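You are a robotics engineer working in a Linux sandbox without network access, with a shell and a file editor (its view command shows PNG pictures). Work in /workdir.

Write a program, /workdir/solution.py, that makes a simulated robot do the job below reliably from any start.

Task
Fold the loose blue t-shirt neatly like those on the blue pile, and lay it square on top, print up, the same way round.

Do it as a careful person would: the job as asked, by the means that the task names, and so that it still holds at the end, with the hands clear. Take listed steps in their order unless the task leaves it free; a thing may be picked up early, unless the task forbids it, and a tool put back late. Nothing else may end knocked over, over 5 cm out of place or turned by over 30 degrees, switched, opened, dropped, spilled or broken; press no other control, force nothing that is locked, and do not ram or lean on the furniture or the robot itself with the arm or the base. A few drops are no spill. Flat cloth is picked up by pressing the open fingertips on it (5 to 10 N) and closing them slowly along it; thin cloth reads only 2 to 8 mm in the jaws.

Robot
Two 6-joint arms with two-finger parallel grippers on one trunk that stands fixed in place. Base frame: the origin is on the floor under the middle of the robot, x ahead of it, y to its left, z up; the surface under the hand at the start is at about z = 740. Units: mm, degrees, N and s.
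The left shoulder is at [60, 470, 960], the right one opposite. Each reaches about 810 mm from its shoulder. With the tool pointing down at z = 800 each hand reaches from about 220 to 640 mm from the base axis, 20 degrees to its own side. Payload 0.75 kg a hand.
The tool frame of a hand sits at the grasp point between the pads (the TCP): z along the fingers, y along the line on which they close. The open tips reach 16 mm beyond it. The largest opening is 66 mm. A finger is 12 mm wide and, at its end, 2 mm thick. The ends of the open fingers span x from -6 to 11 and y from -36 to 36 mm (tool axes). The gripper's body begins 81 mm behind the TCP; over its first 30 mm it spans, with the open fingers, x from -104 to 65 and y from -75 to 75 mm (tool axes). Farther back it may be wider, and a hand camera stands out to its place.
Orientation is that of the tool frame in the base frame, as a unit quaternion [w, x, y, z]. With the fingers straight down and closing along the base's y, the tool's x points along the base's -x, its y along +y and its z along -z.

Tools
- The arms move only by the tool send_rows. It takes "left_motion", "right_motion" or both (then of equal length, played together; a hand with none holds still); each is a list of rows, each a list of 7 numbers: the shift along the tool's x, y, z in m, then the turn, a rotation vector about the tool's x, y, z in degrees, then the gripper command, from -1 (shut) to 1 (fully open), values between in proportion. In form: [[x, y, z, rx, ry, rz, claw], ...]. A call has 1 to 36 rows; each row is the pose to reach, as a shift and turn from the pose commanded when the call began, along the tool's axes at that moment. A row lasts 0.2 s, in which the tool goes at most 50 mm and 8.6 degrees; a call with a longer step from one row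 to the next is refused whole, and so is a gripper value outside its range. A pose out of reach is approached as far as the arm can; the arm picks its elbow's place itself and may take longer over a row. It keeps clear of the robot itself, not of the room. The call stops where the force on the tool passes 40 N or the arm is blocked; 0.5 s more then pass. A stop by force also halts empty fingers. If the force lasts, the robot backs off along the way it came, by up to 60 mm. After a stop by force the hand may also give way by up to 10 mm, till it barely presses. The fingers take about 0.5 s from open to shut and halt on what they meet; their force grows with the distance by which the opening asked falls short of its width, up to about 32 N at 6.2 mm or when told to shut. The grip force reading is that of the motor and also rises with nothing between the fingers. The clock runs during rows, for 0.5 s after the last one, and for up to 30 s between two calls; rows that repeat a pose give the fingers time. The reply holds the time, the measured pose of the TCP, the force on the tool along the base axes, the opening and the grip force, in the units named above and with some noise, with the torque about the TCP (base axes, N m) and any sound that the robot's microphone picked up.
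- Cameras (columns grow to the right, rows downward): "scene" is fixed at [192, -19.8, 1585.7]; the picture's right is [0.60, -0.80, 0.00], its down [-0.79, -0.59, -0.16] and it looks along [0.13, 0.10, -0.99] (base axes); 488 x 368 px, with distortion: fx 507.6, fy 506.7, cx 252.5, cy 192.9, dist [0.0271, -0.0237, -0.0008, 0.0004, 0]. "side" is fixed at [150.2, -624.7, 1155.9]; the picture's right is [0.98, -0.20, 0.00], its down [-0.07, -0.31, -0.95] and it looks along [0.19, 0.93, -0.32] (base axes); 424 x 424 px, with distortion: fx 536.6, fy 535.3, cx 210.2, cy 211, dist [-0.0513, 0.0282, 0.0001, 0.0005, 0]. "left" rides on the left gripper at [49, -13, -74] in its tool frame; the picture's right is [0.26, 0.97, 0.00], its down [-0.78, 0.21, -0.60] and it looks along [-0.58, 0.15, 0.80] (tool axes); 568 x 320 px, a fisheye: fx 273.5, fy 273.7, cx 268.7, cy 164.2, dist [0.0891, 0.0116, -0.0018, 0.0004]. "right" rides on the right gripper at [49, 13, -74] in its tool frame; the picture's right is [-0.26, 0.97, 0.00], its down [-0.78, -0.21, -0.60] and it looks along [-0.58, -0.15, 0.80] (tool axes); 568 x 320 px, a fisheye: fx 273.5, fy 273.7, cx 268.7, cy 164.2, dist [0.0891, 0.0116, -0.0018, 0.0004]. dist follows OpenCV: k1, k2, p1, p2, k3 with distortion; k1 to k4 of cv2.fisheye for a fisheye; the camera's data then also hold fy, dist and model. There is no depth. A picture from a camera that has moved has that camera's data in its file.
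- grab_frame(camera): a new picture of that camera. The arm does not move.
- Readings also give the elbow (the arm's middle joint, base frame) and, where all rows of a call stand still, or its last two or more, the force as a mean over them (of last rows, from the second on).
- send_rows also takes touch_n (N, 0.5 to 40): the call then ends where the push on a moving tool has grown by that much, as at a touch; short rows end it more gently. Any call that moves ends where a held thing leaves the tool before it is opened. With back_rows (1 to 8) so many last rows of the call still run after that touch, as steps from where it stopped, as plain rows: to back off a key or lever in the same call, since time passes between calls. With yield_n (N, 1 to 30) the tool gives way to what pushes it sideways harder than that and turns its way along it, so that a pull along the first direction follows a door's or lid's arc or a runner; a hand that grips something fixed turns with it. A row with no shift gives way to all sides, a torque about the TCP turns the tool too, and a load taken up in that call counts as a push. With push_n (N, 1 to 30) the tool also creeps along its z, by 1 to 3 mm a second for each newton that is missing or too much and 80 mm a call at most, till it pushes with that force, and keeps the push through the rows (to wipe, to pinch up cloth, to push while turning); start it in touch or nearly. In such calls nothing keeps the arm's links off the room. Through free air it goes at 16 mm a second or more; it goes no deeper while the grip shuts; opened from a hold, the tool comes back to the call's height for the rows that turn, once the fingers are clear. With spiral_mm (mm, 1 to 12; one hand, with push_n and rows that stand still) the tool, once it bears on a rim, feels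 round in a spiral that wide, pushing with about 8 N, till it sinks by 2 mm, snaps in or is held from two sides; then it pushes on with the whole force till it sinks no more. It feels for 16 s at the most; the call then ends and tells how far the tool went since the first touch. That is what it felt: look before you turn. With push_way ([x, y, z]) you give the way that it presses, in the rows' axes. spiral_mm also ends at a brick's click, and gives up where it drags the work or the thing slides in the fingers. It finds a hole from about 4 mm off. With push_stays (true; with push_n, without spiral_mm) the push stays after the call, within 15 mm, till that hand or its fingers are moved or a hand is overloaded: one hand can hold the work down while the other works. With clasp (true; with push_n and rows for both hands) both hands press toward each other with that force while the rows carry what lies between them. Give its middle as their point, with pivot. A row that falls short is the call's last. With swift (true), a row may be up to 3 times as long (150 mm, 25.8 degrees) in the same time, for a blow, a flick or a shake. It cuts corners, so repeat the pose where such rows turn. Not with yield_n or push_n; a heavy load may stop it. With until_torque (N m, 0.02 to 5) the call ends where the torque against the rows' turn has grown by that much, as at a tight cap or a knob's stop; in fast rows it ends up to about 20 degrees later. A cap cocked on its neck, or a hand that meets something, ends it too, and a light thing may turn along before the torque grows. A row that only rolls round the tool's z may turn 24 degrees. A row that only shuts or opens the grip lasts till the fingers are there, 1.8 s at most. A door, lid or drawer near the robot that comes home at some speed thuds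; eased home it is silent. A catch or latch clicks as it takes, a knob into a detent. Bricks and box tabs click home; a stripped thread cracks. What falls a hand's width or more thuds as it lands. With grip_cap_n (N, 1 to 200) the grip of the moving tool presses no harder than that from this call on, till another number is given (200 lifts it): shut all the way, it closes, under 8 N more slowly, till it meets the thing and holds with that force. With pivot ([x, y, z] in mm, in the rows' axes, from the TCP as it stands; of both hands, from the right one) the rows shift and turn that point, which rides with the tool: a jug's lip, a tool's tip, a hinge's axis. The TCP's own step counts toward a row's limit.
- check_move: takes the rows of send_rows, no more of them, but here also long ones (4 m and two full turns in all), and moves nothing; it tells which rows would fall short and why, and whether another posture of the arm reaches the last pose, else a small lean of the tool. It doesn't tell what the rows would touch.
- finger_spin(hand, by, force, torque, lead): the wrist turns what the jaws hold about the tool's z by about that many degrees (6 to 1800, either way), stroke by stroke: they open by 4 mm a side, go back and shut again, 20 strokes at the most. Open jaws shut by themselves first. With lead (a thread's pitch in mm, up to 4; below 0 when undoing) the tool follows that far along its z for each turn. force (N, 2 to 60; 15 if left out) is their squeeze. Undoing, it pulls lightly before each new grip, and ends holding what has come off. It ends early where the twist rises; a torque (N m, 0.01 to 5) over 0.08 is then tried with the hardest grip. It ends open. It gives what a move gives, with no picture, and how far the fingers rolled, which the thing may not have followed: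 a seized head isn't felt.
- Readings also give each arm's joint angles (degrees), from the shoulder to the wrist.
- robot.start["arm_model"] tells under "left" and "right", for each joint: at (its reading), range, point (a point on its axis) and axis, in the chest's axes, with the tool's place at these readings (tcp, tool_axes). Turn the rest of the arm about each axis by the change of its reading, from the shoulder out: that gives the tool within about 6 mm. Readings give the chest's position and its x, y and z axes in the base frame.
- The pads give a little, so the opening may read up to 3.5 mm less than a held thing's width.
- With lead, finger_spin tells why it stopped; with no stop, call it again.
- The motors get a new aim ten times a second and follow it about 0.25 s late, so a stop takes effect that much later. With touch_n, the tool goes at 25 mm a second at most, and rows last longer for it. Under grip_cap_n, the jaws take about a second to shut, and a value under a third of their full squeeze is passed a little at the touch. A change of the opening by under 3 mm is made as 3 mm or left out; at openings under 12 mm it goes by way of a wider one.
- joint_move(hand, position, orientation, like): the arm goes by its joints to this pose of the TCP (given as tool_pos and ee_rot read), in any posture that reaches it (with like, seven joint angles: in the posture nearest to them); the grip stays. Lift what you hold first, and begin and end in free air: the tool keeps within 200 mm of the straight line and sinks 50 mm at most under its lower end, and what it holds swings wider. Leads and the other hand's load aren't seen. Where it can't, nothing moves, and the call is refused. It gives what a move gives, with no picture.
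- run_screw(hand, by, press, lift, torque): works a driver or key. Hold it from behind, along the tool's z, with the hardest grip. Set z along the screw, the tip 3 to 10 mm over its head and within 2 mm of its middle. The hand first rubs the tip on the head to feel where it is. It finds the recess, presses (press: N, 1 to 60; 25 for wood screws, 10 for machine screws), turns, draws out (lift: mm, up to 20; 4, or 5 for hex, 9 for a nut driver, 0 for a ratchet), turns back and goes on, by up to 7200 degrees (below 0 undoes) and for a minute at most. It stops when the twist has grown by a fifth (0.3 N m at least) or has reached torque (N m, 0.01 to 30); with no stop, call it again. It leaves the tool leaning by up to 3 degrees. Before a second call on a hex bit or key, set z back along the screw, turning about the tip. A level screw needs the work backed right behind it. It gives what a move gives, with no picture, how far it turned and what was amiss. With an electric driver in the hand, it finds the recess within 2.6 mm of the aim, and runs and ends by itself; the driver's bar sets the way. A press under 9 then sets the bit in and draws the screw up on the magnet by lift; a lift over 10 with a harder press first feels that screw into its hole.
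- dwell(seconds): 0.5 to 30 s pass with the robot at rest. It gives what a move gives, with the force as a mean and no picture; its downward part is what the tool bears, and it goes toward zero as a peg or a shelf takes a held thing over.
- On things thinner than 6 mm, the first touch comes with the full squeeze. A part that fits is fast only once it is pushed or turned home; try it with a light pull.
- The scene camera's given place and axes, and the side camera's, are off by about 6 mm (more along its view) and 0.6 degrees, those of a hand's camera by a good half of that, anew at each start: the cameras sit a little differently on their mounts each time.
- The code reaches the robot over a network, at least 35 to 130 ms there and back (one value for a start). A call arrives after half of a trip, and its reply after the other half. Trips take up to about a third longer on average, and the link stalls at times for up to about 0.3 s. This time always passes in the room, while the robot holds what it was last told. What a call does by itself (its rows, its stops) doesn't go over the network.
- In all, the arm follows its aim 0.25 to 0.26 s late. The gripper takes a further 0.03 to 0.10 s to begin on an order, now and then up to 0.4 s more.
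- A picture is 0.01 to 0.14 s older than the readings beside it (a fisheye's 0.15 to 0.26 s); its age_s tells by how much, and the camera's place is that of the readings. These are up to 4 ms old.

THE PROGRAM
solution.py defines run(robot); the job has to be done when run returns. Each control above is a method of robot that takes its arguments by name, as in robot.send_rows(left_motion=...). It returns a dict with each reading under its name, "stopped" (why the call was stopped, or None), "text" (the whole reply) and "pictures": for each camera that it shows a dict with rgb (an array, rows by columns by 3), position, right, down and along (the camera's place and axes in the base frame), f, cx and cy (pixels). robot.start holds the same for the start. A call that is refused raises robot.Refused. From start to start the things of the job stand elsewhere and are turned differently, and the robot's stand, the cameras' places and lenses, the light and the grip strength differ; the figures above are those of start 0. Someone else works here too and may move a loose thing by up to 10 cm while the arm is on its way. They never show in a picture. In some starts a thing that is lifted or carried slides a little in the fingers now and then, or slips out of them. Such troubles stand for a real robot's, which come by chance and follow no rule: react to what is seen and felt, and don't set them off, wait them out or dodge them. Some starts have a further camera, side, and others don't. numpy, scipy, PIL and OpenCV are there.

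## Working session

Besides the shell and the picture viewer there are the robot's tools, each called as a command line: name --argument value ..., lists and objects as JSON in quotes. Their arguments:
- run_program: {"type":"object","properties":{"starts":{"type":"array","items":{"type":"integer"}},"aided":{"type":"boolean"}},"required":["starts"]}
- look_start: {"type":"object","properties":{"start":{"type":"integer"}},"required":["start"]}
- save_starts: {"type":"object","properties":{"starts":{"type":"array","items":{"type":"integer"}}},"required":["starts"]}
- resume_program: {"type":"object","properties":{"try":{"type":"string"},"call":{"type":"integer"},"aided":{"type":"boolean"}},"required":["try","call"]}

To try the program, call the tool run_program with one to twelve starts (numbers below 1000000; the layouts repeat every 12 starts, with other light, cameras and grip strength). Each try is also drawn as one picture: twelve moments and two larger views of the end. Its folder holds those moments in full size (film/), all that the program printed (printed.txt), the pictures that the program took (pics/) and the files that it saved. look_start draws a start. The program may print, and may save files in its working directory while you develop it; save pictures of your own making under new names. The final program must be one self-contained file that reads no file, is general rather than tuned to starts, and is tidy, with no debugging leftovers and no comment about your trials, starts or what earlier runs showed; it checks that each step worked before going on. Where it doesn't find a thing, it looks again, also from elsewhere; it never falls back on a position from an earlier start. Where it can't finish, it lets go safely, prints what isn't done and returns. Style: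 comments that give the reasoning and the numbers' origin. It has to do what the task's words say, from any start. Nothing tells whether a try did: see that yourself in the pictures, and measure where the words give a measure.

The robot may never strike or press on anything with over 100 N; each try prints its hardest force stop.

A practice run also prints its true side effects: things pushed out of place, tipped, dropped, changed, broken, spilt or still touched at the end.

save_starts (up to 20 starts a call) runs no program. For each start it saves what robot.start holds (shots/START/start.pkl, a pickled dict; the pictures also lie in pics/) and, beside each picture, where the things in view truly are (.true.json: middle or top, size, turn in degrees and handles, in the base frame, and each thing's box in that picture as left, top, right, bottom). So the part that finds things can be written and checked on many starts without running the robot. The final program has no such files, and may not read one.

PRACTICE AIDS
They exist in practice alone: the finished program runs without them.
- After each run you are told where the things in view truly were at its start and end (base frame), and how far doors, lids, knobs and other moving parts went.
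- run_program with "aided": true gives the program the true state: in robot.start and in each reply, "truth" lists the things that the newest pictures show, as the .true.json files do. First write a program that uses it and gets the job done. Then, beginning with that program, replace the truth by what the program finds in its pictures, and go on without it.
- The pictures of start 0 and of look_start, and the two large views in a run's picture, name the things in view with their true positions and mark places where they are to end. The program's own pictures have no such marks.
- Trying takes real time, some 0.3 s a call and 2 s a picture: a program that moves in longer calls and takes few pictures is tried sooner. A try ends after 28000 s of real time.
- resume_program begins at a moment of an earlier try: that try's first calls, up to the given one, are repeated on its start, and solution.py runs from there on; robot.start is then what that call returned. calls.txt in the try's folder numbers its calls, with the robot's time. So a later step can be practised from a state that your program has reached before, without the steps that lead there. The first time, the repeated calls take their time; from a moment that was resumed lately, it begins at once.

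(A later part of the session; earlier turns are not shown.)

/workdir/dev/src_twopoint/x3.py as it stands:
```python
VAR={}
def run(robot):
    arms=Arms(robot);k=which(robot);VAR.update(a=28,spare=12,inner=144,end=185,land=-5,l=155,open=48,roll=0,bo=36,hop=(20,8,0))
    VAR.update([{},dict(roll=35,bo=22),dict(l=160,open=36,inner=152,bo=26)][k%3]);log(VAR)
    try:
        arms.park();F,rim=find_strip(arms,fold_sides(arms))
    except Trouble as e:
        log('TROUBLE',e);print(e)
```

```bash
cd /workdir; cat src/b_see.py src/c_grip.py
```

```text
# ------------------------------------------------------------------ seeing

def mirrored(half):
    return np.array(half + [(a, -l) for a, l in half[::-1]], float)


# Outline of the flat shirt from the middle of its hem, as the cameras measure it: hem corner,
# armpit, the cuff's two ends, shoulder, collar, neck.
SHIRT = mirrored([(0, 166.5), (262, 166), (250, 203), (344, 253), (405, 138), (436, 68), (448, 53),
                  (437, 25), (434, 0)])


def project(picture, points):
    """Columns and rows of base-frame points, by OpenCV's two lens models."""
    rays = points - np.asarray(picture['position'])
    x, y, z = (rays @ np.asarray(picture[axis]) for axis in ('right', 'down', 'along'))
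    k = np.asarray(picture.get('dist', [0] * 5), float)
    if picture.get('model') == 'fisheye':
        r = np.hypot(x, y) + 1e-9
        t = np.arctan2(r, z)
        scale = t * np.polyval([k[3], k[2], k[1], k[0], 1], t * t) / r
        u, v, seen = x * scale, y * scale, t < 1.35
    else:
        x, y = x / np.maximum(z, 1), y / np.maximum(z, 1)
        r2 = x * x + y * y
        scale = np.polyval([k[4], k[1], k[0], 1], r2)
        u = x * scale + 2 * k[2] * x * y + k[3] * (r2 + 2 * x * x)
        v = y * scale + k[2] * (r2 + 2 * y * y) + 2 * k[3] * x * y
        seen = (z > 1) & (r2 < 1.2)
    return (np.where(seen, picture['cx'] + picture['f'] * u, -1e4).astype('f4'),
            np.where(seen, picture['cy'] + picture.get('fy', picture['f']) * v, -1e4).astype('f4'))


def evidence(picture):
    """+1 for blue cloth with its print, -1 for the table, 0 for the grey robot, which may hide either.

    Red against green tells the three apart in any light, in shadow too.
    """
    image = cv2.GaussianBlur(np.ascontiguousarray(picture['rgb'], 'f4'), (0, 0), 0.9)
    red, green = image[..., 0], image[..., 1]
    warmth = (red - green) / (red + green + 10)
    blue = ndimage.binary_fill_holes(ndimage.binary_opening(warmth < -0.11, np.ones((3, 3))))
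    table = np.maximum(np.clip((warmth - 0.03) / 0.03, 0, 1), green > 170)
    return np.where(blue, 1, -table).astype('f4')


def plan_view(picture, image, frame, z, size, step):
    """image as it lies on the level z, within size of the frame's origin; rows run along a."""
    ticks = np.arange(-size, size + step / 2, step)
    a, l = np.meshgrid(ticks, ticks, indexing='ij')
    return cv2.remap(image, *project(picture, frame(a, l, z)), cv2.INTER_LINEAR), a, l


def match(picture, outline, frame, at, size, reach, turns, step, z=TABLE + 2, focus=None, skip=0):
    """The frame, up to reach away and turned about the point at, in which outline fits best.

    Also gives the share of the evidence that agrees (1 is all). With focus, what lies within
    that distance of at counts most. skip names a side (1 is the left) that is left out.
    """
    size, reach = round(size / step) * step, round(reach / step) * step
    middle = frame.moved(*at)
    seen, a, l = plan_view(picture, evidence(picture), middle, z, size, step)
    if focus:
        seen *= np.exp(-(a * a + l * l) / (2 * focus ** 2)).astype('f4')
    seen[skip * (l + at[1]) > 60] = 0
    # Without both cloth and table in view there is no edge to go by.
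    if min(seen.clip(0, 1).sum(), -seen.clip(-1, 0).sum()) < 0.03 * np.abs(seen).sum() + 1:
        return frame, 0.0
    cells, best = round(2 * (size + reach) / step) + 1, None
    for turn in turns:
        corners = (Frame((0, 0), turn)(*(outline - at).T)[:, 1::-1] + size + reach) / step
        shape = cv2.fillPoly(np.zeros((cells, cells), 'u1'), [np.round(corners * 16).astype('i4')], 1, cv2.LINE_8, 4)
        score = cv2.matchTemplate(shape.astype('f4') * 2 - 1, seen, cv2.TM_CCORR) / np.abs(seen).sum()
        shifts = reach - np.arange(len(score)) * step
        # Along a straight edge all shifts fit alike, so the smallest is preferred.
        merit = score - 0.01 * (shifts[:, None] ** 2 + shifts ** 2) / reach ** 2 - (3e-5 * turn ** 2 if focus else 0)
        i, j = np.unravel_index(merit.argmax(), merit.shape)
        if best is None or merit[i, j] > best[0]:
            best = merit[i, j], float(score[i, j]), middle.moved(shifts[i], shifts[j], turn)
    return best[2].moved(-at[0], -at[1]), best[1]


def find_shirt(arms):
    picture = arms.picture('scene')
    frame, _ = match(picture, SHIRT, Frame((220, 0), 0), (225, 0), 330, 200, range(-45, 46, 5), 6)
    frame, fit = match(picture, SHIRT, frame, (225, 0), 290, 15, np.arange(-4, 4.1, 0.5), 1.5)
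    log('shirt', frame.origin[:2].round(), frame.heading, round(fit, 2))  #DEV
    if fit < 0.8:
        raise Trouble('the flat shirt was not found')
    return frame


def silhouette(arms, frame, at):
    """Points round the piece of cloth that lies at the given place, from the scene camera."""
    picture = arms.picture('scene')
    middle = frame.moved(*at)
    # Folded edges are round and stand out most about 8 mm over the table.
    seen, _, _ = plan_view(picture, evidence(picture), middle, TABLE + 8, 380, 1)
    pieces, _ = ndimage.label(seen > 0)
    near = pieces[330:430, 330:430]
    if not near.any():
        raise Trouble('the shirt is not where it was laid')
    piece = (pieces == np.bincount(near[near > 0]).argmax()).astype('u1')
    rim = max(cv2.findContours(piece, cv2.RETR_EXTERNAL, cv2.CHAIN_APPROX_NONE)[0], key=len)[:, 0] - 380.0
    return middle(rim[:, 1], rim[:, 0])[:, :2]


def side_at(rim, side, a, span=25):
    """How far the rim (in a frame's axes) lies to that side of the axis, round a."""
    near = rim[(abs(rim[:, 0] - a) < span) & (side * rim[:, 1] > 0)]
    if len(near) < span:
        raise Trouble('an edge of the shirt is missing')
    return float(np.median(side * near[:, 1]))


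# ---------------------------------------------------------------- gripping

class Spot:
    """A place at the cloth's edge, and how a hand stands over it.

    The joints' readings are off by a centimetre or two at the tips, differently in each posture.
    The hand's camera shares that error, so a close-up of the spot gives the frame in which this
    hand, in this posture, truly meets it.

    edge is the point of the outline to look at and at the place for the tips, both in the frame.
    The tips meet something at the height top, and the outline lies at the height z.
    """

    def __init__(self, hand, outline, frame, edge, at, azimuth, opening=44, top=CLOTH, z=TABLE + 2, least=0):
        self.hand, self.outline, self.frame = hand, outline, frame
        self.edge, self.at = np.array(edge, float), np.array(at, float)
        self.azimuth, self.opening, self.top, self.z, self.least = azimuth, opening, top, z, least
        self.rot, self.lag, self.rise = None, np.zeros(3), 0.0

    def place(self, z=0.0):
        return self.frame(*self.at, z)

    def stand(self, spare=6):
        """Chooses the posture. Far out, the hand turns toward its arm's line, along which it can lean."""
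        if self.rot is not None and in_reach(self.hand, self.place(TABLE - 10), self.rot):
            return
        wish = self.frame.heading + self.azimuth
        toward = np.sign(bearing(self.place() - SHOULDER[self.hand]) - wish)
        options = [(turn, level_posture(self.hand, self.place(), wish + toward * turn, self.least, spare))
                   for turn in range(0, 36, 5)]
        options = [(turn + tilt_of(rot), turn, rot) for turn, rot in options if rot is not None]
        if not options:
            raise Trouble('a place to grip is out of reach')
        _, turn, self.rot = min(options, key=lambda option: option[0])
        self.azimuth += toward * turn

    def above(self, heights):
        self.stand()
        return [pose(self.hand, self.place(self.top + self.rise + up) - self.lag, self.rot, self.opening)
                for up in heights]

    def look(self, arms):
        """Moves the frame to where the hand's camera sees the outline. Gives how far that was."""
        frame, fit = match(arms.picture(self.hand), self.outline, self.frame, self.edge, 80, 36,
                           range(-12, 13, 2), 1, z=self.z + self.rise, focus=40)
        shift = frame(*self.edge) - self.frame(*self.edge)
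        log('  look', self.hand, shift[:2].round(), round(frame.heading - self.frame.heading), round(fit, 2), 'lag', arms.lag(self.hand).round(), 'tilt', tilt_of(self.rot).round(), 'az', self.azimuth, 'rise', round(self.rise))  #DEV
        if fit < 0.7:
            raise Trouble('the cloth is not where it was seen')
        self.frame = self.frame.shifted(shift)
        return np.linalg.norm(shift)


def press_down(arms, hands, force):
    """Lowers the hands until they read that force; the arm gives about 1 mm for each newton."""
    for _ in range(6):
        short = {h: force - arms.press(h) for h in hands}
        short = {h: n for h, n in short.items() if (n > 1.5 or arms.lag(h)[2] < 8) and arms.lag(h)[2] < 18}
        if not short:
            return
        arms.play({h: [pose(h, *arms.nudge(h, (0, 0, -np.clip(1.1 * n, 3, 7))))] for h, n in short.items()})


def touch(arms, spots, force, within=6, approach=(90, 50, 24)):
    """Sets the open tips on the spots, by the hands' cameras.

    The camera looks at a slant, so a wrong height puts the cloth in a wrong place. The look from
    above is therefore checked by one taken in touch, where the height is known.
    """
    arms.play({s.hand: s.above(approach) for s in spots})
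    for s in spots:
        s.look(arms)
        # Pressing makes the tips skid about 2 mm away from the shoulder.
        s.lag = arms.lag(s.hand) * [1, 1, 0] + 2 * unit(bearing(s.place() - SHOULDER[s.hand]))
    for _ in range(4):
        arms.play({s.hand: s.above((22, 12, 3, -7)) for s in spots})
        press_down(arms, [s.hand for s in spots], force)
        show(arms, 'down', [s.hand for s in spots])  #DEV
        again = []
        for s in spots:
            s.rise, s.lag = arms.tip(s.hand)[2] - s.top, arms.lag(s.hand) * [1, 1, 0]
            s.look(arms)
            miss = (s.above([0])[0][0] - arms.goal[s.hand][0])[:2]
            log('  miss', s.hand, miss.round())  #DEV
            if np.linalg.norm(miss) > within:
                again.append(s)
        spots = again
        if not spots:
            return
        arms.play({s.hand: [pose(s.hand, *arms.nudge(s.hand, (0, 0, 38)))] for s in spots})
    raise Trouble('the cloth could not be aimed at')


def pinch(arms, spots):
    """Presses the open tips on the spots and shuts them; a hand that got nothing tries again."""
    approach = (90, 50, 24)
    for force in (12, 14, 16):      # as read; some of it is the joints' friction
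        touch(arms, spots, force, approach=approach)
        got = {s.hand: s.frame.local(arms.tip(s.hand)) for s in spots}
        arms.play({s.hand: [arms.nudge(s.hand, opening=0)] for s in spots}, grip_cap_n=25)
        show(arms, 'shut', got)  #DEV
        for s in spots:
            s.got = got[s.hand]
        # Empty jaws read 0; one fold of this cloth reads more than 1 mm.
        spots, approach = [s for s in spots if arms.width(s.hand) < 0.6], (24,)
        if not spots:
            return
        log('MISS', [s.hand for s in spots])  #DEV
        arms.play({s.hand: [arms.nudge(s.hand, (0, 0, 38), s.opening)] for s in spots})
    raise Trouble('the cloth could not be pinched')


def let_go(arms, hands, opening=30):
    arms.play({h: [pose(h, *arms.nudge(h, (0, 0, up), opening)) for up in (0, 20, 50, 90)] for h in hands})


def brush_off(ends, ways, opening):
    """Paths that let go of an edge that has been turned over, from these poses.

    What lay in the jaws is curled right round and would fall back on itself, so the open fingers
    go on just over the cloth and brush it flat. Two rows give them the time to open.
    """
    steps = [(0, 0)] * 3 + [(0.33, 0), (0.67, 0), (1, 0), (1.2, 20), (1.3, 50), (1.3, 90)]
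    return {h: [pose(h, tip + ways[h] * on + [0, 0, up], rot, opening) for on, up in steps]
            for h, (tip, rot, _) in ends.items()}
```

```bash
cd /workdir; cat src/d_fold.py src/dev.py src/x3.py
```

```text
# ----------------------------------------------------------------- folding

HALF_WIDTH = 92     # the shirts on the pile are 189 mm wide and 229 mm long


def hand_on(side):
    return 'left' if side > 0 else 'right'


def locate(arms, outline, frame, reach=60, skip=0):
    """Where the shirt, with this outline, has got to from frame."""
    picture = arms.picture('scene')
    frame, _ = match(picture, outline, frame, (225, 0), 290, reach, range(-16, 17, 2), 3, skip=skip)
    frame, fit = match(picture, outline, frame, (225, 0), 290, 6, np.arange(-2, 2.1, 0.5), 1.5, skip=skip)
    log('locate', frame.origin[:2].round(), frame.heading, round(fit, 2))  #DEV
    if fit < 0.85:
        raise Trouble('the shirt does not lie as it should')
    return frame, picture


def dragged(frame, held, pull):
    """Where the shirt gets to when its point held is pulled along: a plate with even friction.

    Its middle lies 235 mm from the hem, and its weight a mean 155 mm from the middle.
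    """
    for _ in range(6):
        arm, step = frame(*held) - frame(235, 0), pull / 6
        turn = np.degrees(np.cross(arm, step)[2] / (155 ** 2 + arm @ arm))
        frame = Frame(frame(*held) + step, frame.heading + turn).moved(-held[0], -held[1])
    return frame


def off_station(frame, y, heading):
    """How badly the shirt lies, 1 being just good enough."""
    x_off, y_off = frame.origin[0] - VAR['x0'], frame(235, 0)[1] - y
    return np.linalg.norm([x_off / 28, y_off / 18, (frame.heading - heading) / 5.5])


def centre_shirt(arms, frame, outline, station, sides):
    """Pulls the shirt by a side seam till it lies straight, with its middle at y. Pushed cloth would buckle."""
    for _ in range(3):
        if off_station(frame, *station) < 1:
            break
        plans = [(side, a, length * unit(frame.heading + side * slant)) for side in sides for a in range(40, 221, 30)
                 for length in range(16, 150, 8) for slant in (60, 75, 90, 105, 120)]
        plans = [(off_station(dragged(frame, (a, 140 * side), pull), *station), side, a, pull) for side, a, pull in plans
                 if level_posture(hand_on(side), frame(a, 158 * side), frame.heading + side * (0 if a > 120 else -180), 16)]
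        left, side, a, pull = min(plans, key=lambda plan: plan[0])
        if left > off_station(frame, *station) - 0.4:
            break
        hand = hand_on(side)
        spot = Spot(hand, outline, frame, (a, 166.5 * side), (a, 158 * side), 0 if a > 120 else -180 * side, 36, least=0 if a > 120 else 16)
        log('pull', side, a, pull.round(), 'to', dragged(frame, (a, 140 * side), pull).origin.round(), round(dragged(frame, (a, 140 * side), pull).heading))  #DEV
        pinch(arms, [spot])
        start, goal = spot.frame(*spot.got, CLOTH + spot.rise + 12), dragged(frame, (a, 140 * side), pull)
        way = pull - 5 * side * frame.axes[1]      # closing has drawn the cloth along, but some of it is slack
        turn = Rot.from_euler('z', goal.heading - frame.heading, degrees=True).as_rotvec()
        arms.play({hand: [pose(hand, start + way * u, Rot.from_rotvec(turn * u) * spot.rot)
                          for u in np.linspace(0, 1, 3 + int(np.linalg.norm(way) / 15))]})
        let_go(arms, [hand], 36)
        arms.park([hand])
        frame, _ = locate(arms, outline, goal)
    return frame


def turn_over(spot, end, azimuth, rise, arc=0.25):
    """Path that carries the pinched edge over in an arc to the place end."""
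    start = spot.frame(*spot.got, CLOTH + spot.rise + 8)
    end = np.r_[end[:2], CLOTH + spot.rise + rise]
    height, begun = 15 + arc * np.linalg.norm(end - start), spot.frame.heading + spot.azimuth
    return [pose(spot.hand, start + (end - start) * (1 - np.cos(u * np.pi)) / 2 + [0, 0, height * np.sin(u * np.pi)],
                 posture(begun + (azimuth - begun) * u, spot.least))
            for u in np.linspace(0, 1, 17)]


def fold_sleeve(arms, frame, side, width, under):
    """Turns one side over the back by its cuff, leaving this width at the shoulder."""
    hand, edge, inward = hand_on(side), np.array([315, 237.5 * side]), unit(-62 * side)[:2]
    # Across the cuff: one finger 11 mm off the cloth, the other 33 mm on it.
    cuff = Spot(hand, SHIRT, frame, edge, edge + 11 * inward, 28 * side)
    pinch(arms, [cuff])
    a, inner = (cuff.got + 22 * inward) * [1, side]
    end = cuff.frame(a + VAR['ca'], side * (2 * width + 14 - inner + VAR['cl']))
    path = turn_over(cuff, end, frame.heading - 28 * side, VAR['gap'] + under, VAR['arc'])
    arms.play({hand: path})
    show(arms, 'end', [hand])  #DEV
    arms.play(brush_off({hand: path[-1]}, {hand: 42 * unit(frame.heading - side * VAR['bd'])}, 36))
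    arms.park([hand])


def fold_hem(arms, frame, rim, side, width):
    """Turns over the corner of the hem that the sleeve has left lying out."""
    hand, low = hand_on(side), rim[rim[:, 0] < 130]
    corner = low[np.argmax(side * low[:, 1] - 0.5 * low[:, 0])]
    round_it = rim[abs(np.linalg.norm(rim - corner, axis=1) - 55) < 3]
    along = bearing(round_it[np.argmax(round_it[:, 0])] - corner)
    edge = corner + 28 * unit(along)[:2]
    log('corner', corner.round(), round(along))  #DEV
    hem = Spot(hand, rim, frame, edge, edge - 9 * unit(along + 90 * side)[:2], along - 180 * side, 44, least=16)
    pinch(arms, [hem])
    end = hem.frame(28 + VAR['ha'], side * (2 * width + 14 - 135 + VAR['hl']))
    path = turn_over(hem, end, frame.heading + (VAR['hy'] - 180) * side, 14)
    arms.play({hand: path})
    show(arms, 'end', [hand])  #DEV
    if VAR['hb']: arms.play(brush_off({hand: path[-1]}, {hand: 28 * unit(frame.heading - side * 90)}, 30))
    else: let_go(arms, [hand], 24)
    arms.park([hand])


def fold_side(arms, frame, outline, side, widths, under):
    fold_sleeve(arms, frame, side, widths[1], under)
    frame, _ = locate(arms, outline, frame, skip=side)
    rim = frame.local(silhouette(arms, frame, (225, 0)))
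    truth('hem%d' % bool(under))  #DEV
    out = (side * rim[rim[:, 0] < 100, 1]).max()
    log('out', round(out), [round(side_at(rim, side, a)) for a in (40, 190, 360)])  #DEV
    if out > 108:
        fold_hem(arms, frame, rim, side, widths[0])
    return frame


def fold_sides(arms):
    frame = find_shirt(arms)
    # A hand reaches across the shirt only if it lies toward that hand's side.
    side = 1 if frame(235, 0)[1] > 0 else -1
    y = side * np.clip(side * frame(235, 0)[1], 15, 120)
    frame = centre_shirt(arms, frame, SHIRT, (y, np.clip(frame.heading, -5, 5)), (1, -1))
    frame = fold_side(arms, frame, SHIRT, side, (HALF_WIDTH, HALF_WIDTH), 0)

    frame, _ = locate(arms, SHIRT, frame, skip=side)
    rim = frame.local(silhouette(arms, frame, (225, 0)))
    first = np.array([side_at(rim, side, a) for a in (40, 190, 360)])
    log('first', first.round())  #DEV
    truth('first')  #DEV
    outline = np.array([(0, first[0]), (190, first[1]), (424, first[2]), *SHIRT[5:]]) * [1, side]
    widths = np.clip(2 * HALF_WIDTH - first[[0, 2]], HALF_WIDTH - 6, HALF_WIDTH + 4)
    frame = centre_shirt(arms, frame, outline, (0, -3 * side), (-side,))
    return fold_side(arms, frame, outline, -side, widths, 5)


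def find_strip(arms, frame):
    """The frame of the shirt with both sides folded (origin at the middle of the hem), and its rim."""
    points = silhouette(arms, frame, (225, 0))
    for _ in range(2):
        rim = frame.local(points)
        near, far = [(side_at(rim, 1, a) - side_at(rim, -1, a)) / 2 for a in (70, 360)]
        frame = frame.moved(70, near, bearing((290, far - near))).moved(-70, 0)
        rim = frame.local(points)
        frame = frame.moved(np.median(rim[(abs(rim[:, 1]) < 60) & (rim[:, 0] < 200), 0]), 0)
    rim = frame.local(points)
    log('strip', frame.origin[:2].round(), round(frame.heading, 1), 'len', rim[:, 0].max().round(),  #DEV
        'w', [round(side_at(rim, 1, a) + side_at(rim, -1, a)) for a in (35, 120, 220, 300, 380)])  #DEV
    truth('second')  #DEV
    return frame, rim


def fold_in_half(arms, frame, rim):
    """Lays the collar end over the hem, by both shoulder corners, which brings the print up."""
    shoulders, hems = [], []
    for side in (1, -1):
        diagonal = unit(45 * side)[:2]
        corner = rim[np.argmax(rim @ diagonal)]
        shoulders.append(Spot(hand_on(side), rim, frame, corner, corner - 14 * diagonal, -45 * side, opening=40, z=TABLE + 7))
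        # The hands lean inward as they land, which keeps their bodies apart.
        hems.append(Spot(hand_on(side), rim, frame, (12, side * side_at(rim, side, 30)), (25, side * 85), -128 * side,
                         opening=66, top=CLOTH + 2, z=TABLE + 5, least=36))
    log('corners', [s.edge.round() for s in shoulders])  #DEV
    aim(arms, hems)
    arms.play({s.hand: s.hover([110]) for s in hems})
    arms.play({s.hand: [pose(s.hand, frame(230, SIDE[s.hand] * 110, CLOTH + 130), posture(frame.heading - 90 * SIDE[s.hand], 40), 40)] for s in hems})
    pinch(arms, shoulders)
    paths = {}
    for s, hem in zip(shoulders, hems):
        side, paths[s.hand] = SIDE[s.hand], []
        # The corner was drawn 18 mm along its diagonal into the jaws.
        start = s.place(CLOTH + 12)
        end = hem.frame(440 - s.at[0] + VAR['land'], s.at[1] - 11 * side, CLOTH + 28) - hem.lag
        for u in np.linspace(0, 1, 25)[1:]:
            tip = start + (end - start) * (1 - np.cos(u * np.pi)) / 2 + [0, -side * 6 * np.sin(u * np.pi), 120 * np.sin(u * np.pi)]
            k = np.clip((u - 0.1) / 0.7, 0, 1)
            tilt = tilt_of(s.rot) * (1 - k) + 36 * k + 8 * np.sin(k * np.pi)
            paths[s.hand].append(pose(s.hand, tip, posture(frame.heading - side * (45 + 83 * k), tilt)))
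    arms.play(paths)
    show(arms, 'land')  #DEV
    arms.picture('scene')  #DEV
    brush_off(arms, {h: 24 * unit(frame.heading + 140 * SIDE[h]) for h in HANDS}, 30, gap=12)
    arms.park()


def log(*a):
    with open('log.txt','a') as f: print(*a,file=f)
def show(arms,tag,hs=HANDS):
    l=arms.last
    log(tag,'t',l['time_s'],*[f"| {h[0]} {arms.goal[h][0].round(0)} e{arms.lag(h).round(0)} F{np.round(l[h+'_contact_force'])} w{l[h+'_gripper_width']}" for h in hs])
TRUTH={};N=[0]
def dev_picture(rep):
    N[0]+='scene' in rep['pictures']
    for t in rep.get('truth',[]):
        if t['name']=='blue t-shirt':TRUTH['shirt']=t
        elif t['centre'][2]>785:TRUTH['pile']=t
def truth(tag):
    log('MARK',tag,N[0])
    if 'shirt' in TRUTH:log('TRUTH',tag,{k:(np.round(v).astype(int).tolist()) for k,v in TRUTH['shirt'].items() if k in('corners','top_z','own_corners','neck')})
def which(robot):
    p=np.array(robot.start['left_tool_pos']);return KEYS[min(KEYS,key=lambda k:np.linalg.norm(p-k))]
VAR={}
def run(robot):
    arms=Arms(robot);k=which(robot);VAR.update(x0=212,ha=-4,hl=0,hy=5,cl=8,gap=12,bd=88,arc=(0.25,0.1)[k%2],ca=(-12,6)[k//2%2],hb=k//4%2);log(VAR)
    try:
        arms.park();F,rim=find_strip(arms,fold_sides(arms))
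    except Trouble as e:
        log('TROUBLE',e);print(e)
```

```bash
cd /workdir; cat tm.py geo.py; cat dev/e10.py | head -120; ls dev; cat src/x4.py src/p1.py
```

```text
# usage: tm.py run marks(comma) scale cols xr yr [z]: the scene picture last taken before each mark
import sys,glob,os;from geo import *
sc=float(sys.argv[3]);cols=int(sys.argv[4]);xr=eval(sys.argv[5]);yr=eval(sys.argv[6]);z=float(sys.argv[7]) if sys.argv[7:] else 748;ims=[]
for m in sys.argv[2].split(','):
  for r in sorted(glob.glob(f'/workdir/runs/{sys.argv[1]}*'),key=lambda r:int(r.split('start')[1])):
    fs=sorted(glob.glob(r+'/pics/*scene.png'));t,_,o=m.partition('-')
    n=[int(l.split()[2]) for l in open(r+'/log.txt') if l.startswith('MARK '+t+' ')]
    if n:
        f=fs[n[-1]-int(o or 0)];im=top(loadpic(f),z,xr,yr,sc);cv2.putText(im,r.split('start')[1]+' '+os.path.basename(f)[:3],(3,14),0,0.45,(0,255,255),1);ims.append(im)
while len(ims)%cols:ims.append(ims[0]*0)
cv2.imwrite('/workdir/m.png',np.vstack([np.hstack(ims[i:i+cols]) for i in range(0,len(ims),cols)]))
import numpy as np,cv2,pickle,json
def project(p,P):
    P=np.asarray(P,float);d=P-np.asarray(p['position'])
    x=d@np.asarray(p['right']);y=d@np.asarray(p['down']);z=d@np.asarray(p['along'])
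    k=np.asarray(p.get('dist',[0]*5),float)
    if p.get('model')=='fisheye':
        r=np.hypot(x,y)+1e-9;t=np.arctan2(r,z);t2=t*t
        td=t*(1+t2*(k[0]+t2*(k[1]+t2*(k[2]+t2*k[3]))));a,b=x/r*td,y/r*td;ok=t<1.35
    else:
        ok=z>1;z=np.where(ok,z,1);x=x/z;y=y/z;r2=x*x+y*y;ok&=r2<1.2
        s=1+r2*(k[0]+r2*(k[1]+r2*k[4]))
        a=x*s+2*k[2]*x*y+k[3]*(r2+2*x*x);b=y*s+k[2]*(r2+2*y*y)+2*k[3]*x*y
    return np.where(ok,p['cx']+p['f']*a,-1e4),np.where(ok,p['cy']+p.get('fy',p['f'])*b,-1e4)
def top(p,z=742,xr=(50,850),yr=(-500,750),s=1.0):
    xs=np.arange(xr[1],xr[0],-s);ys=np.arange(yr[1],yr[0],-s)
    Y,X=np.meshgrid(ys,xs);u,v=project(p,np.stack([X,Y,np.full_like(X,z)],-1))
    return cv2.remap(np.ascontiguousarray(p['rgb'][:,:,::-1]),u.astype('f4'),v.astype('f4'),cv2.INTER_CUBIC)
def grid(im,xr=(50,850),yr=(-500,750),s=1.0,step=100):
    for x in range(-1000,1000,step):
        if xr[0]<x<xr[1]:
            r=int((xr[1]-x)/s);im[r,::4]=255;cv2.putText(im,str(x),(0,r),0,0.4,(0,255,255),1)
    for y in range(-1000,1000,step):
        if yr[0]<y<yr[1]:
            c=int((yr[1]-y)/s);im[::4,c]=255;cv2.putText(im,str(y),(c,10),0,0.4,(0,255,255),1)
    return im
def start(i): return pickle.load(open(f'/workdir/shots/{i}/start.pkl','rb'))
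def loadpic(fn):
    p=json.load(open(fn[:-4]+'.json'));p['rgb']=cv2.imread(fn)[:,:,::-1];return p
def rows(h,pts):
    P=[]
    for tip,az in pts:
        Q=lean(h,tip,ori(az,0));P.append((tcp(tip,Q),Q,-1))
    return P
def grab(b,W,opening=40,a0=-5):
    h='left';p=W(a0,0);o=pinch_ori(h,p,W.ang-90,span=0);log(o)
    pinch(b,{h:(p,ori(*o[1:]))},opening,snap=True)
def finish(b):
    release(b,['left'],30)
    b.go(left=([300,400,1040],ori(0,0)));b.snap('left')
    b.go(left=([300,680,1010],ori(-30,0)));b.snap('scene','side','left');log(shirt(b.last))
def hang(b,W,Pf,L=230):
    h='left';grab(b,W)
    b.play({h:rows(h,[(W(a,0,z),W.ang-90) for a,z in ((-5,790),(-10,830),(-25,870),(-45,910),(-60,950),(-70,990))])});b.show('up',[h]);b.snap('scene','side')
    t0=W(-70,0,990);t1=Pf(L+60,0,1045);P=[]
    for u in np.linspace(0,1,25)[1:]:
        tip=t0+(t1-t0)*u;tip[2]=min(1045,990+u*250);P.append((tip,(1-u)*(W.ang-90)+u*(Pf.ang+90)))
    b.play({h:rows(h,P)});b.show('over',[h]);b.snap('scene','side')
    P=rows(h,[(Pf(a,0,z),Pf.ang+90) for a,z in ((L+60,1010),(L+55,980),(L+45,950),(L+20,930),(L-10,915),(L-40,900),(L-70,885),(L-100,870),(L-130,855),(L-160,842),(L-185,832),(25,826),(8,822))])
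    b.play({h:P[:7]});b.show('brush',[h]);b.snap('scene','side')
    b.play({h:P[7:]});b.show('laid',[h]);b.snap('scene','side')
    finish(b)
def tow(b,W,Pf,L=230,ell=165):
    h='left';grab(b,W)
    A0=W(-ell,0)[:2];th0=np.radians(W.ang);A2=Pf(L+ell+10,0)[:2];d=lambda t:np.array([np.cos(t),np.sin(t)])
    A1=A0+d(th0)*200;M=np.array([A2[0]-10,A2[1]-260])
    # axle path: smooth curve
    ts=np.linspace(0,1,30)[1:,None];B=(1-ts)**3*A0+3*ts*(1-ts)**2*(A0+d(th0)*260)+3*ts**2*(1-ts)*(A2-[0,330])+ts**3*A2
    th=np.unwrap(np.arctan2(*np.gradient(B,axis=0).T[::-1]))
    P=[(np.r_[a+ell*d(t),765],np.degrees(t)-90) for a,t in zip(B,th)]
    b.play({h:rows(h,P[:15])});b.show('tow',[h]);b.snap('scene','side')
    b.play({h:rows(h,P[15:])});b.show('tow',[h]);b.snap('scene','side','left')
    P=[(np.r_[A2+ell*d(t),765+95*min(1,1.3*u)],np.degrees(t)-90) for u,t in zip(np.linspace(0,1,15),np.linspace(th[-1],np.radians(Pf.ang+180),15))]
    b.play({h:rows(h,P)});b.show('pivot',[h]);b.snap('scene','side','left')
    P=rows(h,[(Pf(a,0,z),Pf.ang+90) for a,z in ((L-10,860),(L-40,860),(L-70,855),(L-100,848),(L-130,840),(L-160,832),(L-185,826),(25,824),(8,822))])
    b.play({h:P[:4]});b.show('brush',[h]);b.snap('scene','side')
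    b.play({h:P[4:]});b.show('laid',[h]);b.snap('scene','side')
    finish(b)
W0=mkframe((417,-37),4);Pf0=mkframe(mkframe((408,385),21)(-112,0),21)
def finish(b):
    release(b,['left'],30)
    c=Pf0(112,0)
    for az,t in ((90,-45),):
        R=ori(az,t);cam=np.r_[c[:2],1130];b.go(left=(cam-R.apply([49,-13,-74]),R,1.0));b.snap('left')
    log(shirt(b.last),pile(b.r.start))
def tow1(b,W,Pf,L=230,ell=165):
    h='left';grab(b,W)
    A0=W(-ell,0)[:2];th0=np.radians(W.ang);A2=Pf(L+ell+20,0)[:2];d=lambda t:np.array([np.cos(t),np.sin(t)])
    ts=np.linspace(0,1,30)[1:,None];B=(1-ts)**3*A0+3*ts*(1-ts)**2*(A0+d(th0)*260)+3*ts**2*(1-ts)*(A2-[0,330])+ts**3*A2
    th=np.unwrap(np.arctan2(*np.gradient(B,axis=0).T[::-1]))
    P=[(np.r_[a+ell*d(t),765],np.degrees(t)-90) for a,t in zip(B,th)]
    b.play({h:rows(h,P)});b.show('tow',[h]);b.snap('left');log(shirt(b.last))
    P=[(np.r_[A2+ell*d(t),765],np.degrees(t)-90) for u,t in zip(np.linspace(0,1,15),np.linspace(th[-1],np.radians(Pf.ang+180),15))]
    b.play({h:rows(h,P)});b.show('pivot',[h]);b.snap('scene','left');log(shirt(b.last))
    P=rows(h,[(Pf(a,0,z),Pf.ang+90) for a,z in ((L+18,795),(L+12,825),(L,850),(L-20,855),(L-45,850),(L-70,845),(L-100,838),(L-130,832),(L-160,828),(L-185,826),(25,824),(0,822))])
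    b.play({h:P[:6]});b.show('brush',[h]);b.snap('scene','left');log(shirt(b.last))
    b.play({h:P[6:]});b.show('laid',[h])
    finish(b)
def tow2(b,W,Pf,L=230,ell=165):
    h='left';p=W(-5,0);R=lean(h,np.r_[p[:2],735],ori(W.ang+90,0));b.go(left=([350,200,950],ori(30,0)));pinch(b,{h:(p,R)},40)
    d=lambda t:np.array([np.cos(t),np.sin(t)]);A0=W(-ell,0)[:2];th0=np.radians(W.ang)
    A1=A0+d(th0)*200
    P=[(np.r_[A0+(A1-A0)*u+ell*d(th0),765],W.ang+90) for u in np.linspace(0,1,8)]
    P+=[(np.r_[A1+ell*d(t),765],np.degrees(t)+90) for t in np.linspace(th0,np.radians(Pf.ang-180),22)]
    b.play({h:rows(h,P)});b.show('pivot',[h])
    release(b,[h],30);park(b);b.snap('scene');log(shirt(b.last))
d_hemfirst.py
e1.py
e10.py
e11.py
e2.py
e3.py
e4.py
e5.py
e6.py
e7.py
e8.py
e9.py
f1.py
kin.py
lib0.py
lib1.py
lib2.py
r.py
see.py
src_twopoint
VAR={}
import re
def rows_of(arms,h,poses):
    tip0,rot0,_=arms.goal[h];back,tcp0=rot0.inv(),tip0-rot0.apply(TIP)
    return [[*(back.apply(tip-rot.apply(TIP)-tcp0)/1000).tolist(),*(back*rot).as_rotvec(degrees=True).tolist(),0.4] for tip,rot in poses]
def probe(arms):
    rng=np.random.default_rng(0);h='left';xs=np.arange(310,170,-4)
    arms.play({h:[(np.array([330,150,900.]),posture(-140,10),48)]})
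    for i in range(150):
        az=rng.uniform(-195,-110);t=rng.uniform(0,30);lean=rng.uniform(0,40);z=rng.uniform(725,765)
        rot=Rot.from_rotvec(unit(-72-90)*np.radians(lean))*posture(az,t)
        r=arms.robot.check_move(left_motion=rows_of(arms,h,[(np.array([x,20,z]),rot) for x in xs]))
        with open('raw.txt','a') as f:print(az,t,lean,z,r['text'].replace('\n',' / '),file=f)
    arms.park()
def flip(arms,s,side,travel,az1,way,op):
    start=arms.goal[s.hand][0].copy();start[2]=CLOTH+s.rise+8;F=s.frame
    arms.play({s.hand:[pose(s.hand,start+F.axes[1]*(-side*travel*(1-np.cos(u*np.pi))/2)+[0,0,(15+0.25*travel)*np.sin(u*np.pi)+10*u],posture(F.heading+s.azimuth*(1-u)+az1*u,s.least)) for u in np.linspace(0,1,17)]})
    show(arms,'end',[s.hand])
    if way:brush_off(arms,{s.hand:way*unit(F.heading-90*side)},{s.hand:op},gap=10)
    else:let_go(arms,[s.hand],24)
    arms.park([s.hand])
def run(robot):
    arms=Arms(robot);k=which(robot)
    try:
        arms.park()
        if k==1:probe(arms)
        F=find_shirt(arms);side=1 if F.origin[1]>0 else -1;h=hand_on(side)
        s=Spot(h,SHIRT,F,(20,166.5*side),(28,157*side),-180*side,44,least=16);s.stand=lambda:None;s.rot=posture(F.heading+s.azimuth,16)
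        pinch(arms,[s]);flip(arms,s,side,2*(141-92)-14+10,(-180+(0,15)[k//2%2])*side,(0,30)[k%2],36)
        arms.picture('scene');truth('first')
        cuff=np.array([315,238*side]);s=Spot(h,SHIRT,F,cuff,cuff-11*unit(118*side)[:2],28*side)
        pinch(arms,[s]);flip(arms,s,side,2*(211-92)-14+15,-28*side,42,36)
        arms.picture('scene');truth('second')
    except Trouble as e:
        log('TROUBLE',e);print(e)
VAR={}
import re
def rows_of(arms,h,poses):
    tip0,rot0,_=arms.goal[h];back,tcp0=rot0.inv(),tip0-rot0.apply(TIP)
    return [[*(back.apply(tip-rot.apply(TIP)-tcp0)/1000).tolist(),*(back*rot).as_rotvec(degrees=True).tolist(),0.4] for tip,rot in poses]
def run(robot):
    arms=Arms(robot);arms.park();h='left'
    arms.play({h:[(np.array([330,150,900.]),posture(-140,10),48)]})
    xs=np.arange(290,165,-5);first=True
    for az in (-90,-110,-130,-150,-180):
      for tilt in (0,14,28,40):
        out=[]
        for y in (100,0,-60,-100,-130,-160,-200):
            P=[(np.array([x,y,745.]),posture(az,tilt)) for x in xs]
            r=robot.check_move(left_motion=rows_of(arms,h,P))
            if first or (az,tilt,y)==(-150,14,-100):log({k:v for k,v in r.items() if k!='pictures'});first=False
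            with open('raw.txt','a') as f:print(az,tilt,y,r['text'].replace('\n',' / '),file=f)
    # what is the base after a short row
    arms.play({h:[(np.array([260,-100,800.]),posture(-150,14),48)]});show(arms,'a',[h])
    g=arms.goal[h]
    r=robot.send_rows(left_motion=rows_of(arms,h,[(np.array([x,-100,800.]),posture(-150,14)) for x in (240,220,200,185)]));log(r['text'])
    arms.last=r;arms.goal[h]=(np.array([185,-100,800.]),posture(-150,14),48);show(arms,'b',[h])
    arms.play({h:[(np.array([260,-100,800.]),posture(-150,14),48)]});show(arms,'c',[h]);log(arms.last['text'])
    arms.picture('scene');arms.picture('side')
```

```bash
cd /workdir; ls runs | tail -10; for k in 7 11; do echo == $k; cat runs/026_start$k/log.txt | cut -c1-200; done; cat shots/3/pics/*scene.true.json | head -80
```

```text
025_start8
025_start9
026_start10
026_start11
026_start4
026_start5
026_start6
026_start7
026_start8
026_start9
== 7
{'x0': 212, 'ha': -4, 'hl': 0, 'hy': 5, 'cl': 8, 'gap': 12, 'bd': 88, 'arc': 0.1, 'ca': 6, 'hb': 1}
shirt [199.  56.] -4.0 0.97
  look left [-3.  5.] 2 0.98 lag [ 1. -1.  5.] tilt 0.0 az 28.0 rise 0
down t 7.6 | l [530. 268. 730.] e[ 3. -3. 12.] F[-7.  4. 14.] w43.7
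  look left [3. 4.] 2 0.98 lag [ 3. -3. 12.] tilt 0.0 az 28.0 rise -2
  miss left [3. 5.]
shut t 9.6 | l [530. 268. 730.] e[ 5. -7. 12.] F[-4. -0. 10.] w3.3
end t 13.7 | l [533.  44. 754.] e[ 2.  2. -4.] F[-4.  3. -0.] w3.3
locate [200.  58.] -1.5 0.98
MARK hem0 3
TRUTH hem0 {'corners': [[197, -110, 742], [543, -201, 742], [620, 152, 746], [204, 159, 751]], 'top_z': 765, 'own_corners': [[197, -110, 742], [207, 141, 747], [547, 18, 749], [543, -201, 742]], 'neck
out 103 [101, 102, 103]
locate [200.  58.] -1.5 0.98
first [101. 102. 103.]
MARK first 5
TRUTH first {'corners': [[197, -110, 742], [543, -201, 742], [620, 152, 746], [204, 159, 751]], 'top_z': 765, 'own_corners': [[197, -110, 742], [207, 141, 747], [547, 18, 749], [543, -201, 742]], 'nec
pull -1 220 [ -1. -48.   0.] to [196.   7.   0.] -1
  look right [-3.  4.] 2 0.98 lag [2. 3. 6.] tilt 0.0 az 0.0 rise 0
down t 26.0 | r [ 410. -106.  730.] e[ 5.  4. 14.] F[-3. -4. 15.] w35.5
  look right [ 6. -1.] 2 0.96 lag [ 5.  4. 14.] tilt 0.0 az 0.0 rise 0
  miss right [ 4. -1.]
shut t 27.8 | r [ 410. -106.  730.] e[ 5.  7. 14.] F[-7. -6. 13.] w3.7
locate [196.  12.] -1.1173189431593116 0.97
  look right [-8.  5.] -4 0.98 lag [-3.  1.  2.] tilt 0.0 az -28.0 rise 0
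down t 39.3 | r [ 505. -219.  730.] e[ 4.  5. 13.] F[-7. -4. 13.] w43.3
  look right [ 5. -2.] -4 0.98 lag [ 4.  5. 13.] tilt 0.0 az -28.0 rise -1
  miss right [-0. -5.]
shut t 41.4 | r [ 505. -219.  730.] e[ 6.  8. 13.] F[-1.  1. 13.] w3.7
end t 45.3 | r [530.  18. 760.] e[3. 1. 5.] F[4. 4. 3.] w3.7
locate [203.  18.] -3.1173189431593116 0.98
MARK hem1 8
TRUTH hem1 {'corners': [[620, -83, 747], [620, 99, 745], [208, 116, 747], [203, -74, 756]], 'top_z': 781, 'own_corners': [[209, -64, 747], [210, 95, 747], [540, -14, 758], [526, 12, 781]], 'neck': [62
out 91 [90, 84, 78]
strip [206.  22.] -1.8 len 430.0 w [190, 187, 184, 181, 181]
MARK second 9
TRUTH second {'corners': [[620, -83, 747], [620, 99, 745], [208, 116, 747], [203, -74, 756]], 'top_z': 781, 'own_corners': [[209, -64, 747], [210, 95, 747], [540, -14, 758], [526, 12, 781]], 'neck': [
== 11
{'x0': 212, 'ha': -4, 'hl': 0, 'hy': 5, 'cl': 8, 'gap': 12, 'bd': 88, 'arc': 0.1, 'ca': 6, 'hb': 0}
shirt [217.  35.] -2.5 0.97
  look left [-15.  -4.] 2 0.99 lag [ 1. -2.  4.] tilt 0.0 az 28.0 rise 0
down t 8.1 | l [529. 248. 730.] e[ 3. -3. 11.] F[-6.  3. 13.] w43.6
  look left [5. 2.] 2 0.98 lag [ 3. -3. 11.] tilt 0.0 az 28.0 rise -3
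  miss left [5. 2.]
shut t 9.9 | l [529. 248. 730.] e[ 4. -8. 12.] F[-6.  2. 11.] w3.6
end t 13.9 | l [539.  18. 753.] e[ 1.  1. -3.] F[10. -8.  1.] w3.6
locate [217.  33.] -0.5 0.98
MARK hem0 3
TRUTH hem0 {'corners': [[206, -136, 742], [551, -223, 741], [632, 116, 744], [211, 116, 755]], 'top_z': 767, 'own_corners': [[206, -136, 742], [220, 106, 746], [558, -30, 752], [551, -223, 741]], 'nec
out 92 [89, 92, 94]
locate [217.  33.] -0.5 0.98
first [89. 92. 94.]
MARK first 5
TRUTH first {'corners': [[206, -136, 742], [551, -223, 741], [632, 116, 744], [211, 116, 755]], 'top_z': 767, 'own_corners': [[206, -136, 742], [220, 106, 746], [558, -30, 752], [551, -223, 741]], 'ne
pull -1 220 [-16. -28.   0.] to [207.  15.   0.] -3
  look right [-9.  4.] 2 0.99 lag [1. 2. 5.] tilt 0.0 az 0.0 rise 0
down t 26.1 | r [ 424. -126.  730.] e[ 3.  3. 12.] F[-4. -4. 13.] w35.6
  look right [2. 1.] 2 0.98 lag [ 3.  3. 12.] tilt 0.0 az 0.0 rise -2
  miss right [1. 2.]
shut t 28.0 | r [ 424. -126.  730.] e[ 3.  8. 12.] F[-3. -1. 10.] w3.6
locate [213.  23.] -5.291826334515216 0.99
  look right [-16.  -1.] -4 0.99 lag [0. 3. 5.] tilt 0.0 az -28.0 rise 0
down t 39.0 | r [ 493. -238.  730.] e[ 2.  5. 11.] F[-7. -5. 14.] w43.9
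  look right [ 2. -1.] -2 0.99 lag [ 2.  5. 11.] tilt 0.0 az -28.0 rise -3
  miss right [ 2. -3.]
shut t 41.1 | r [ 493. -238.  730.] e[ 6. 10. 11.] F[-1.  1. 10.] w3.6
end t 45.1 | r [533.  -6. 758.] e[2. 1. 4.] F[2. 3. 2.] w3.2
locate [214.  29.] -7.291826334515216 1.0
MARK hem1 8
TRUTH hem1 {'corners': [[609, -125, 742], [635, 57, 744], [217, 105, 752], [198, -81, 753]], 'top_z': 767, 'own_corners': [[202, -58, 747], [225, 92, 746], [540, -64, 755], [552, 29, 758]], 'neck': [6
out 107 [105, 98, 98]
strip [214.  21.] -6.4 len 443.0 w [191, 190, 189, 187, 192]
MARK second 9
TRUTH second {'corners': [[609, -125, 742], [635, 57, 744], [217, 105, 752], [198, -81, 753]], 'top_z': 767, 'own_corners': [[202, -58, 747], [225, 92, 746], [540, -64, 755], [552, 29, 758]], 'neck': 
{"time_s": 0.0, "things": [{"name": "blue t-shirt", "centre": [438.0, 28.0, 742.0], "corners": [[537.0, -231.0, 743.0], [569.0, 273.0, 743.0], [218.0, 209.0, 742.0], [197.0, -123.0, 742.0]], "top_z": 749.0, "own_corners": [[197.0, -123.0, 742.0], [218.0, 209.0, 742.0], [569.0, 273.0, 743.0], [537.0, -231.0, 743.0]], "lies_open": 1.0, "neck": [641.0, 16.0, 742.0], "box": [115, 46, 341, 299]}, {"name": "folded blue t-shirt", "centre": [375.0, 505.0, 792.0], "size": [189.0, 229.0, 21.0], "yaw": -114.0, "tilt": 0, "foot_top_z": [782.0, 802.0]}]}
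```

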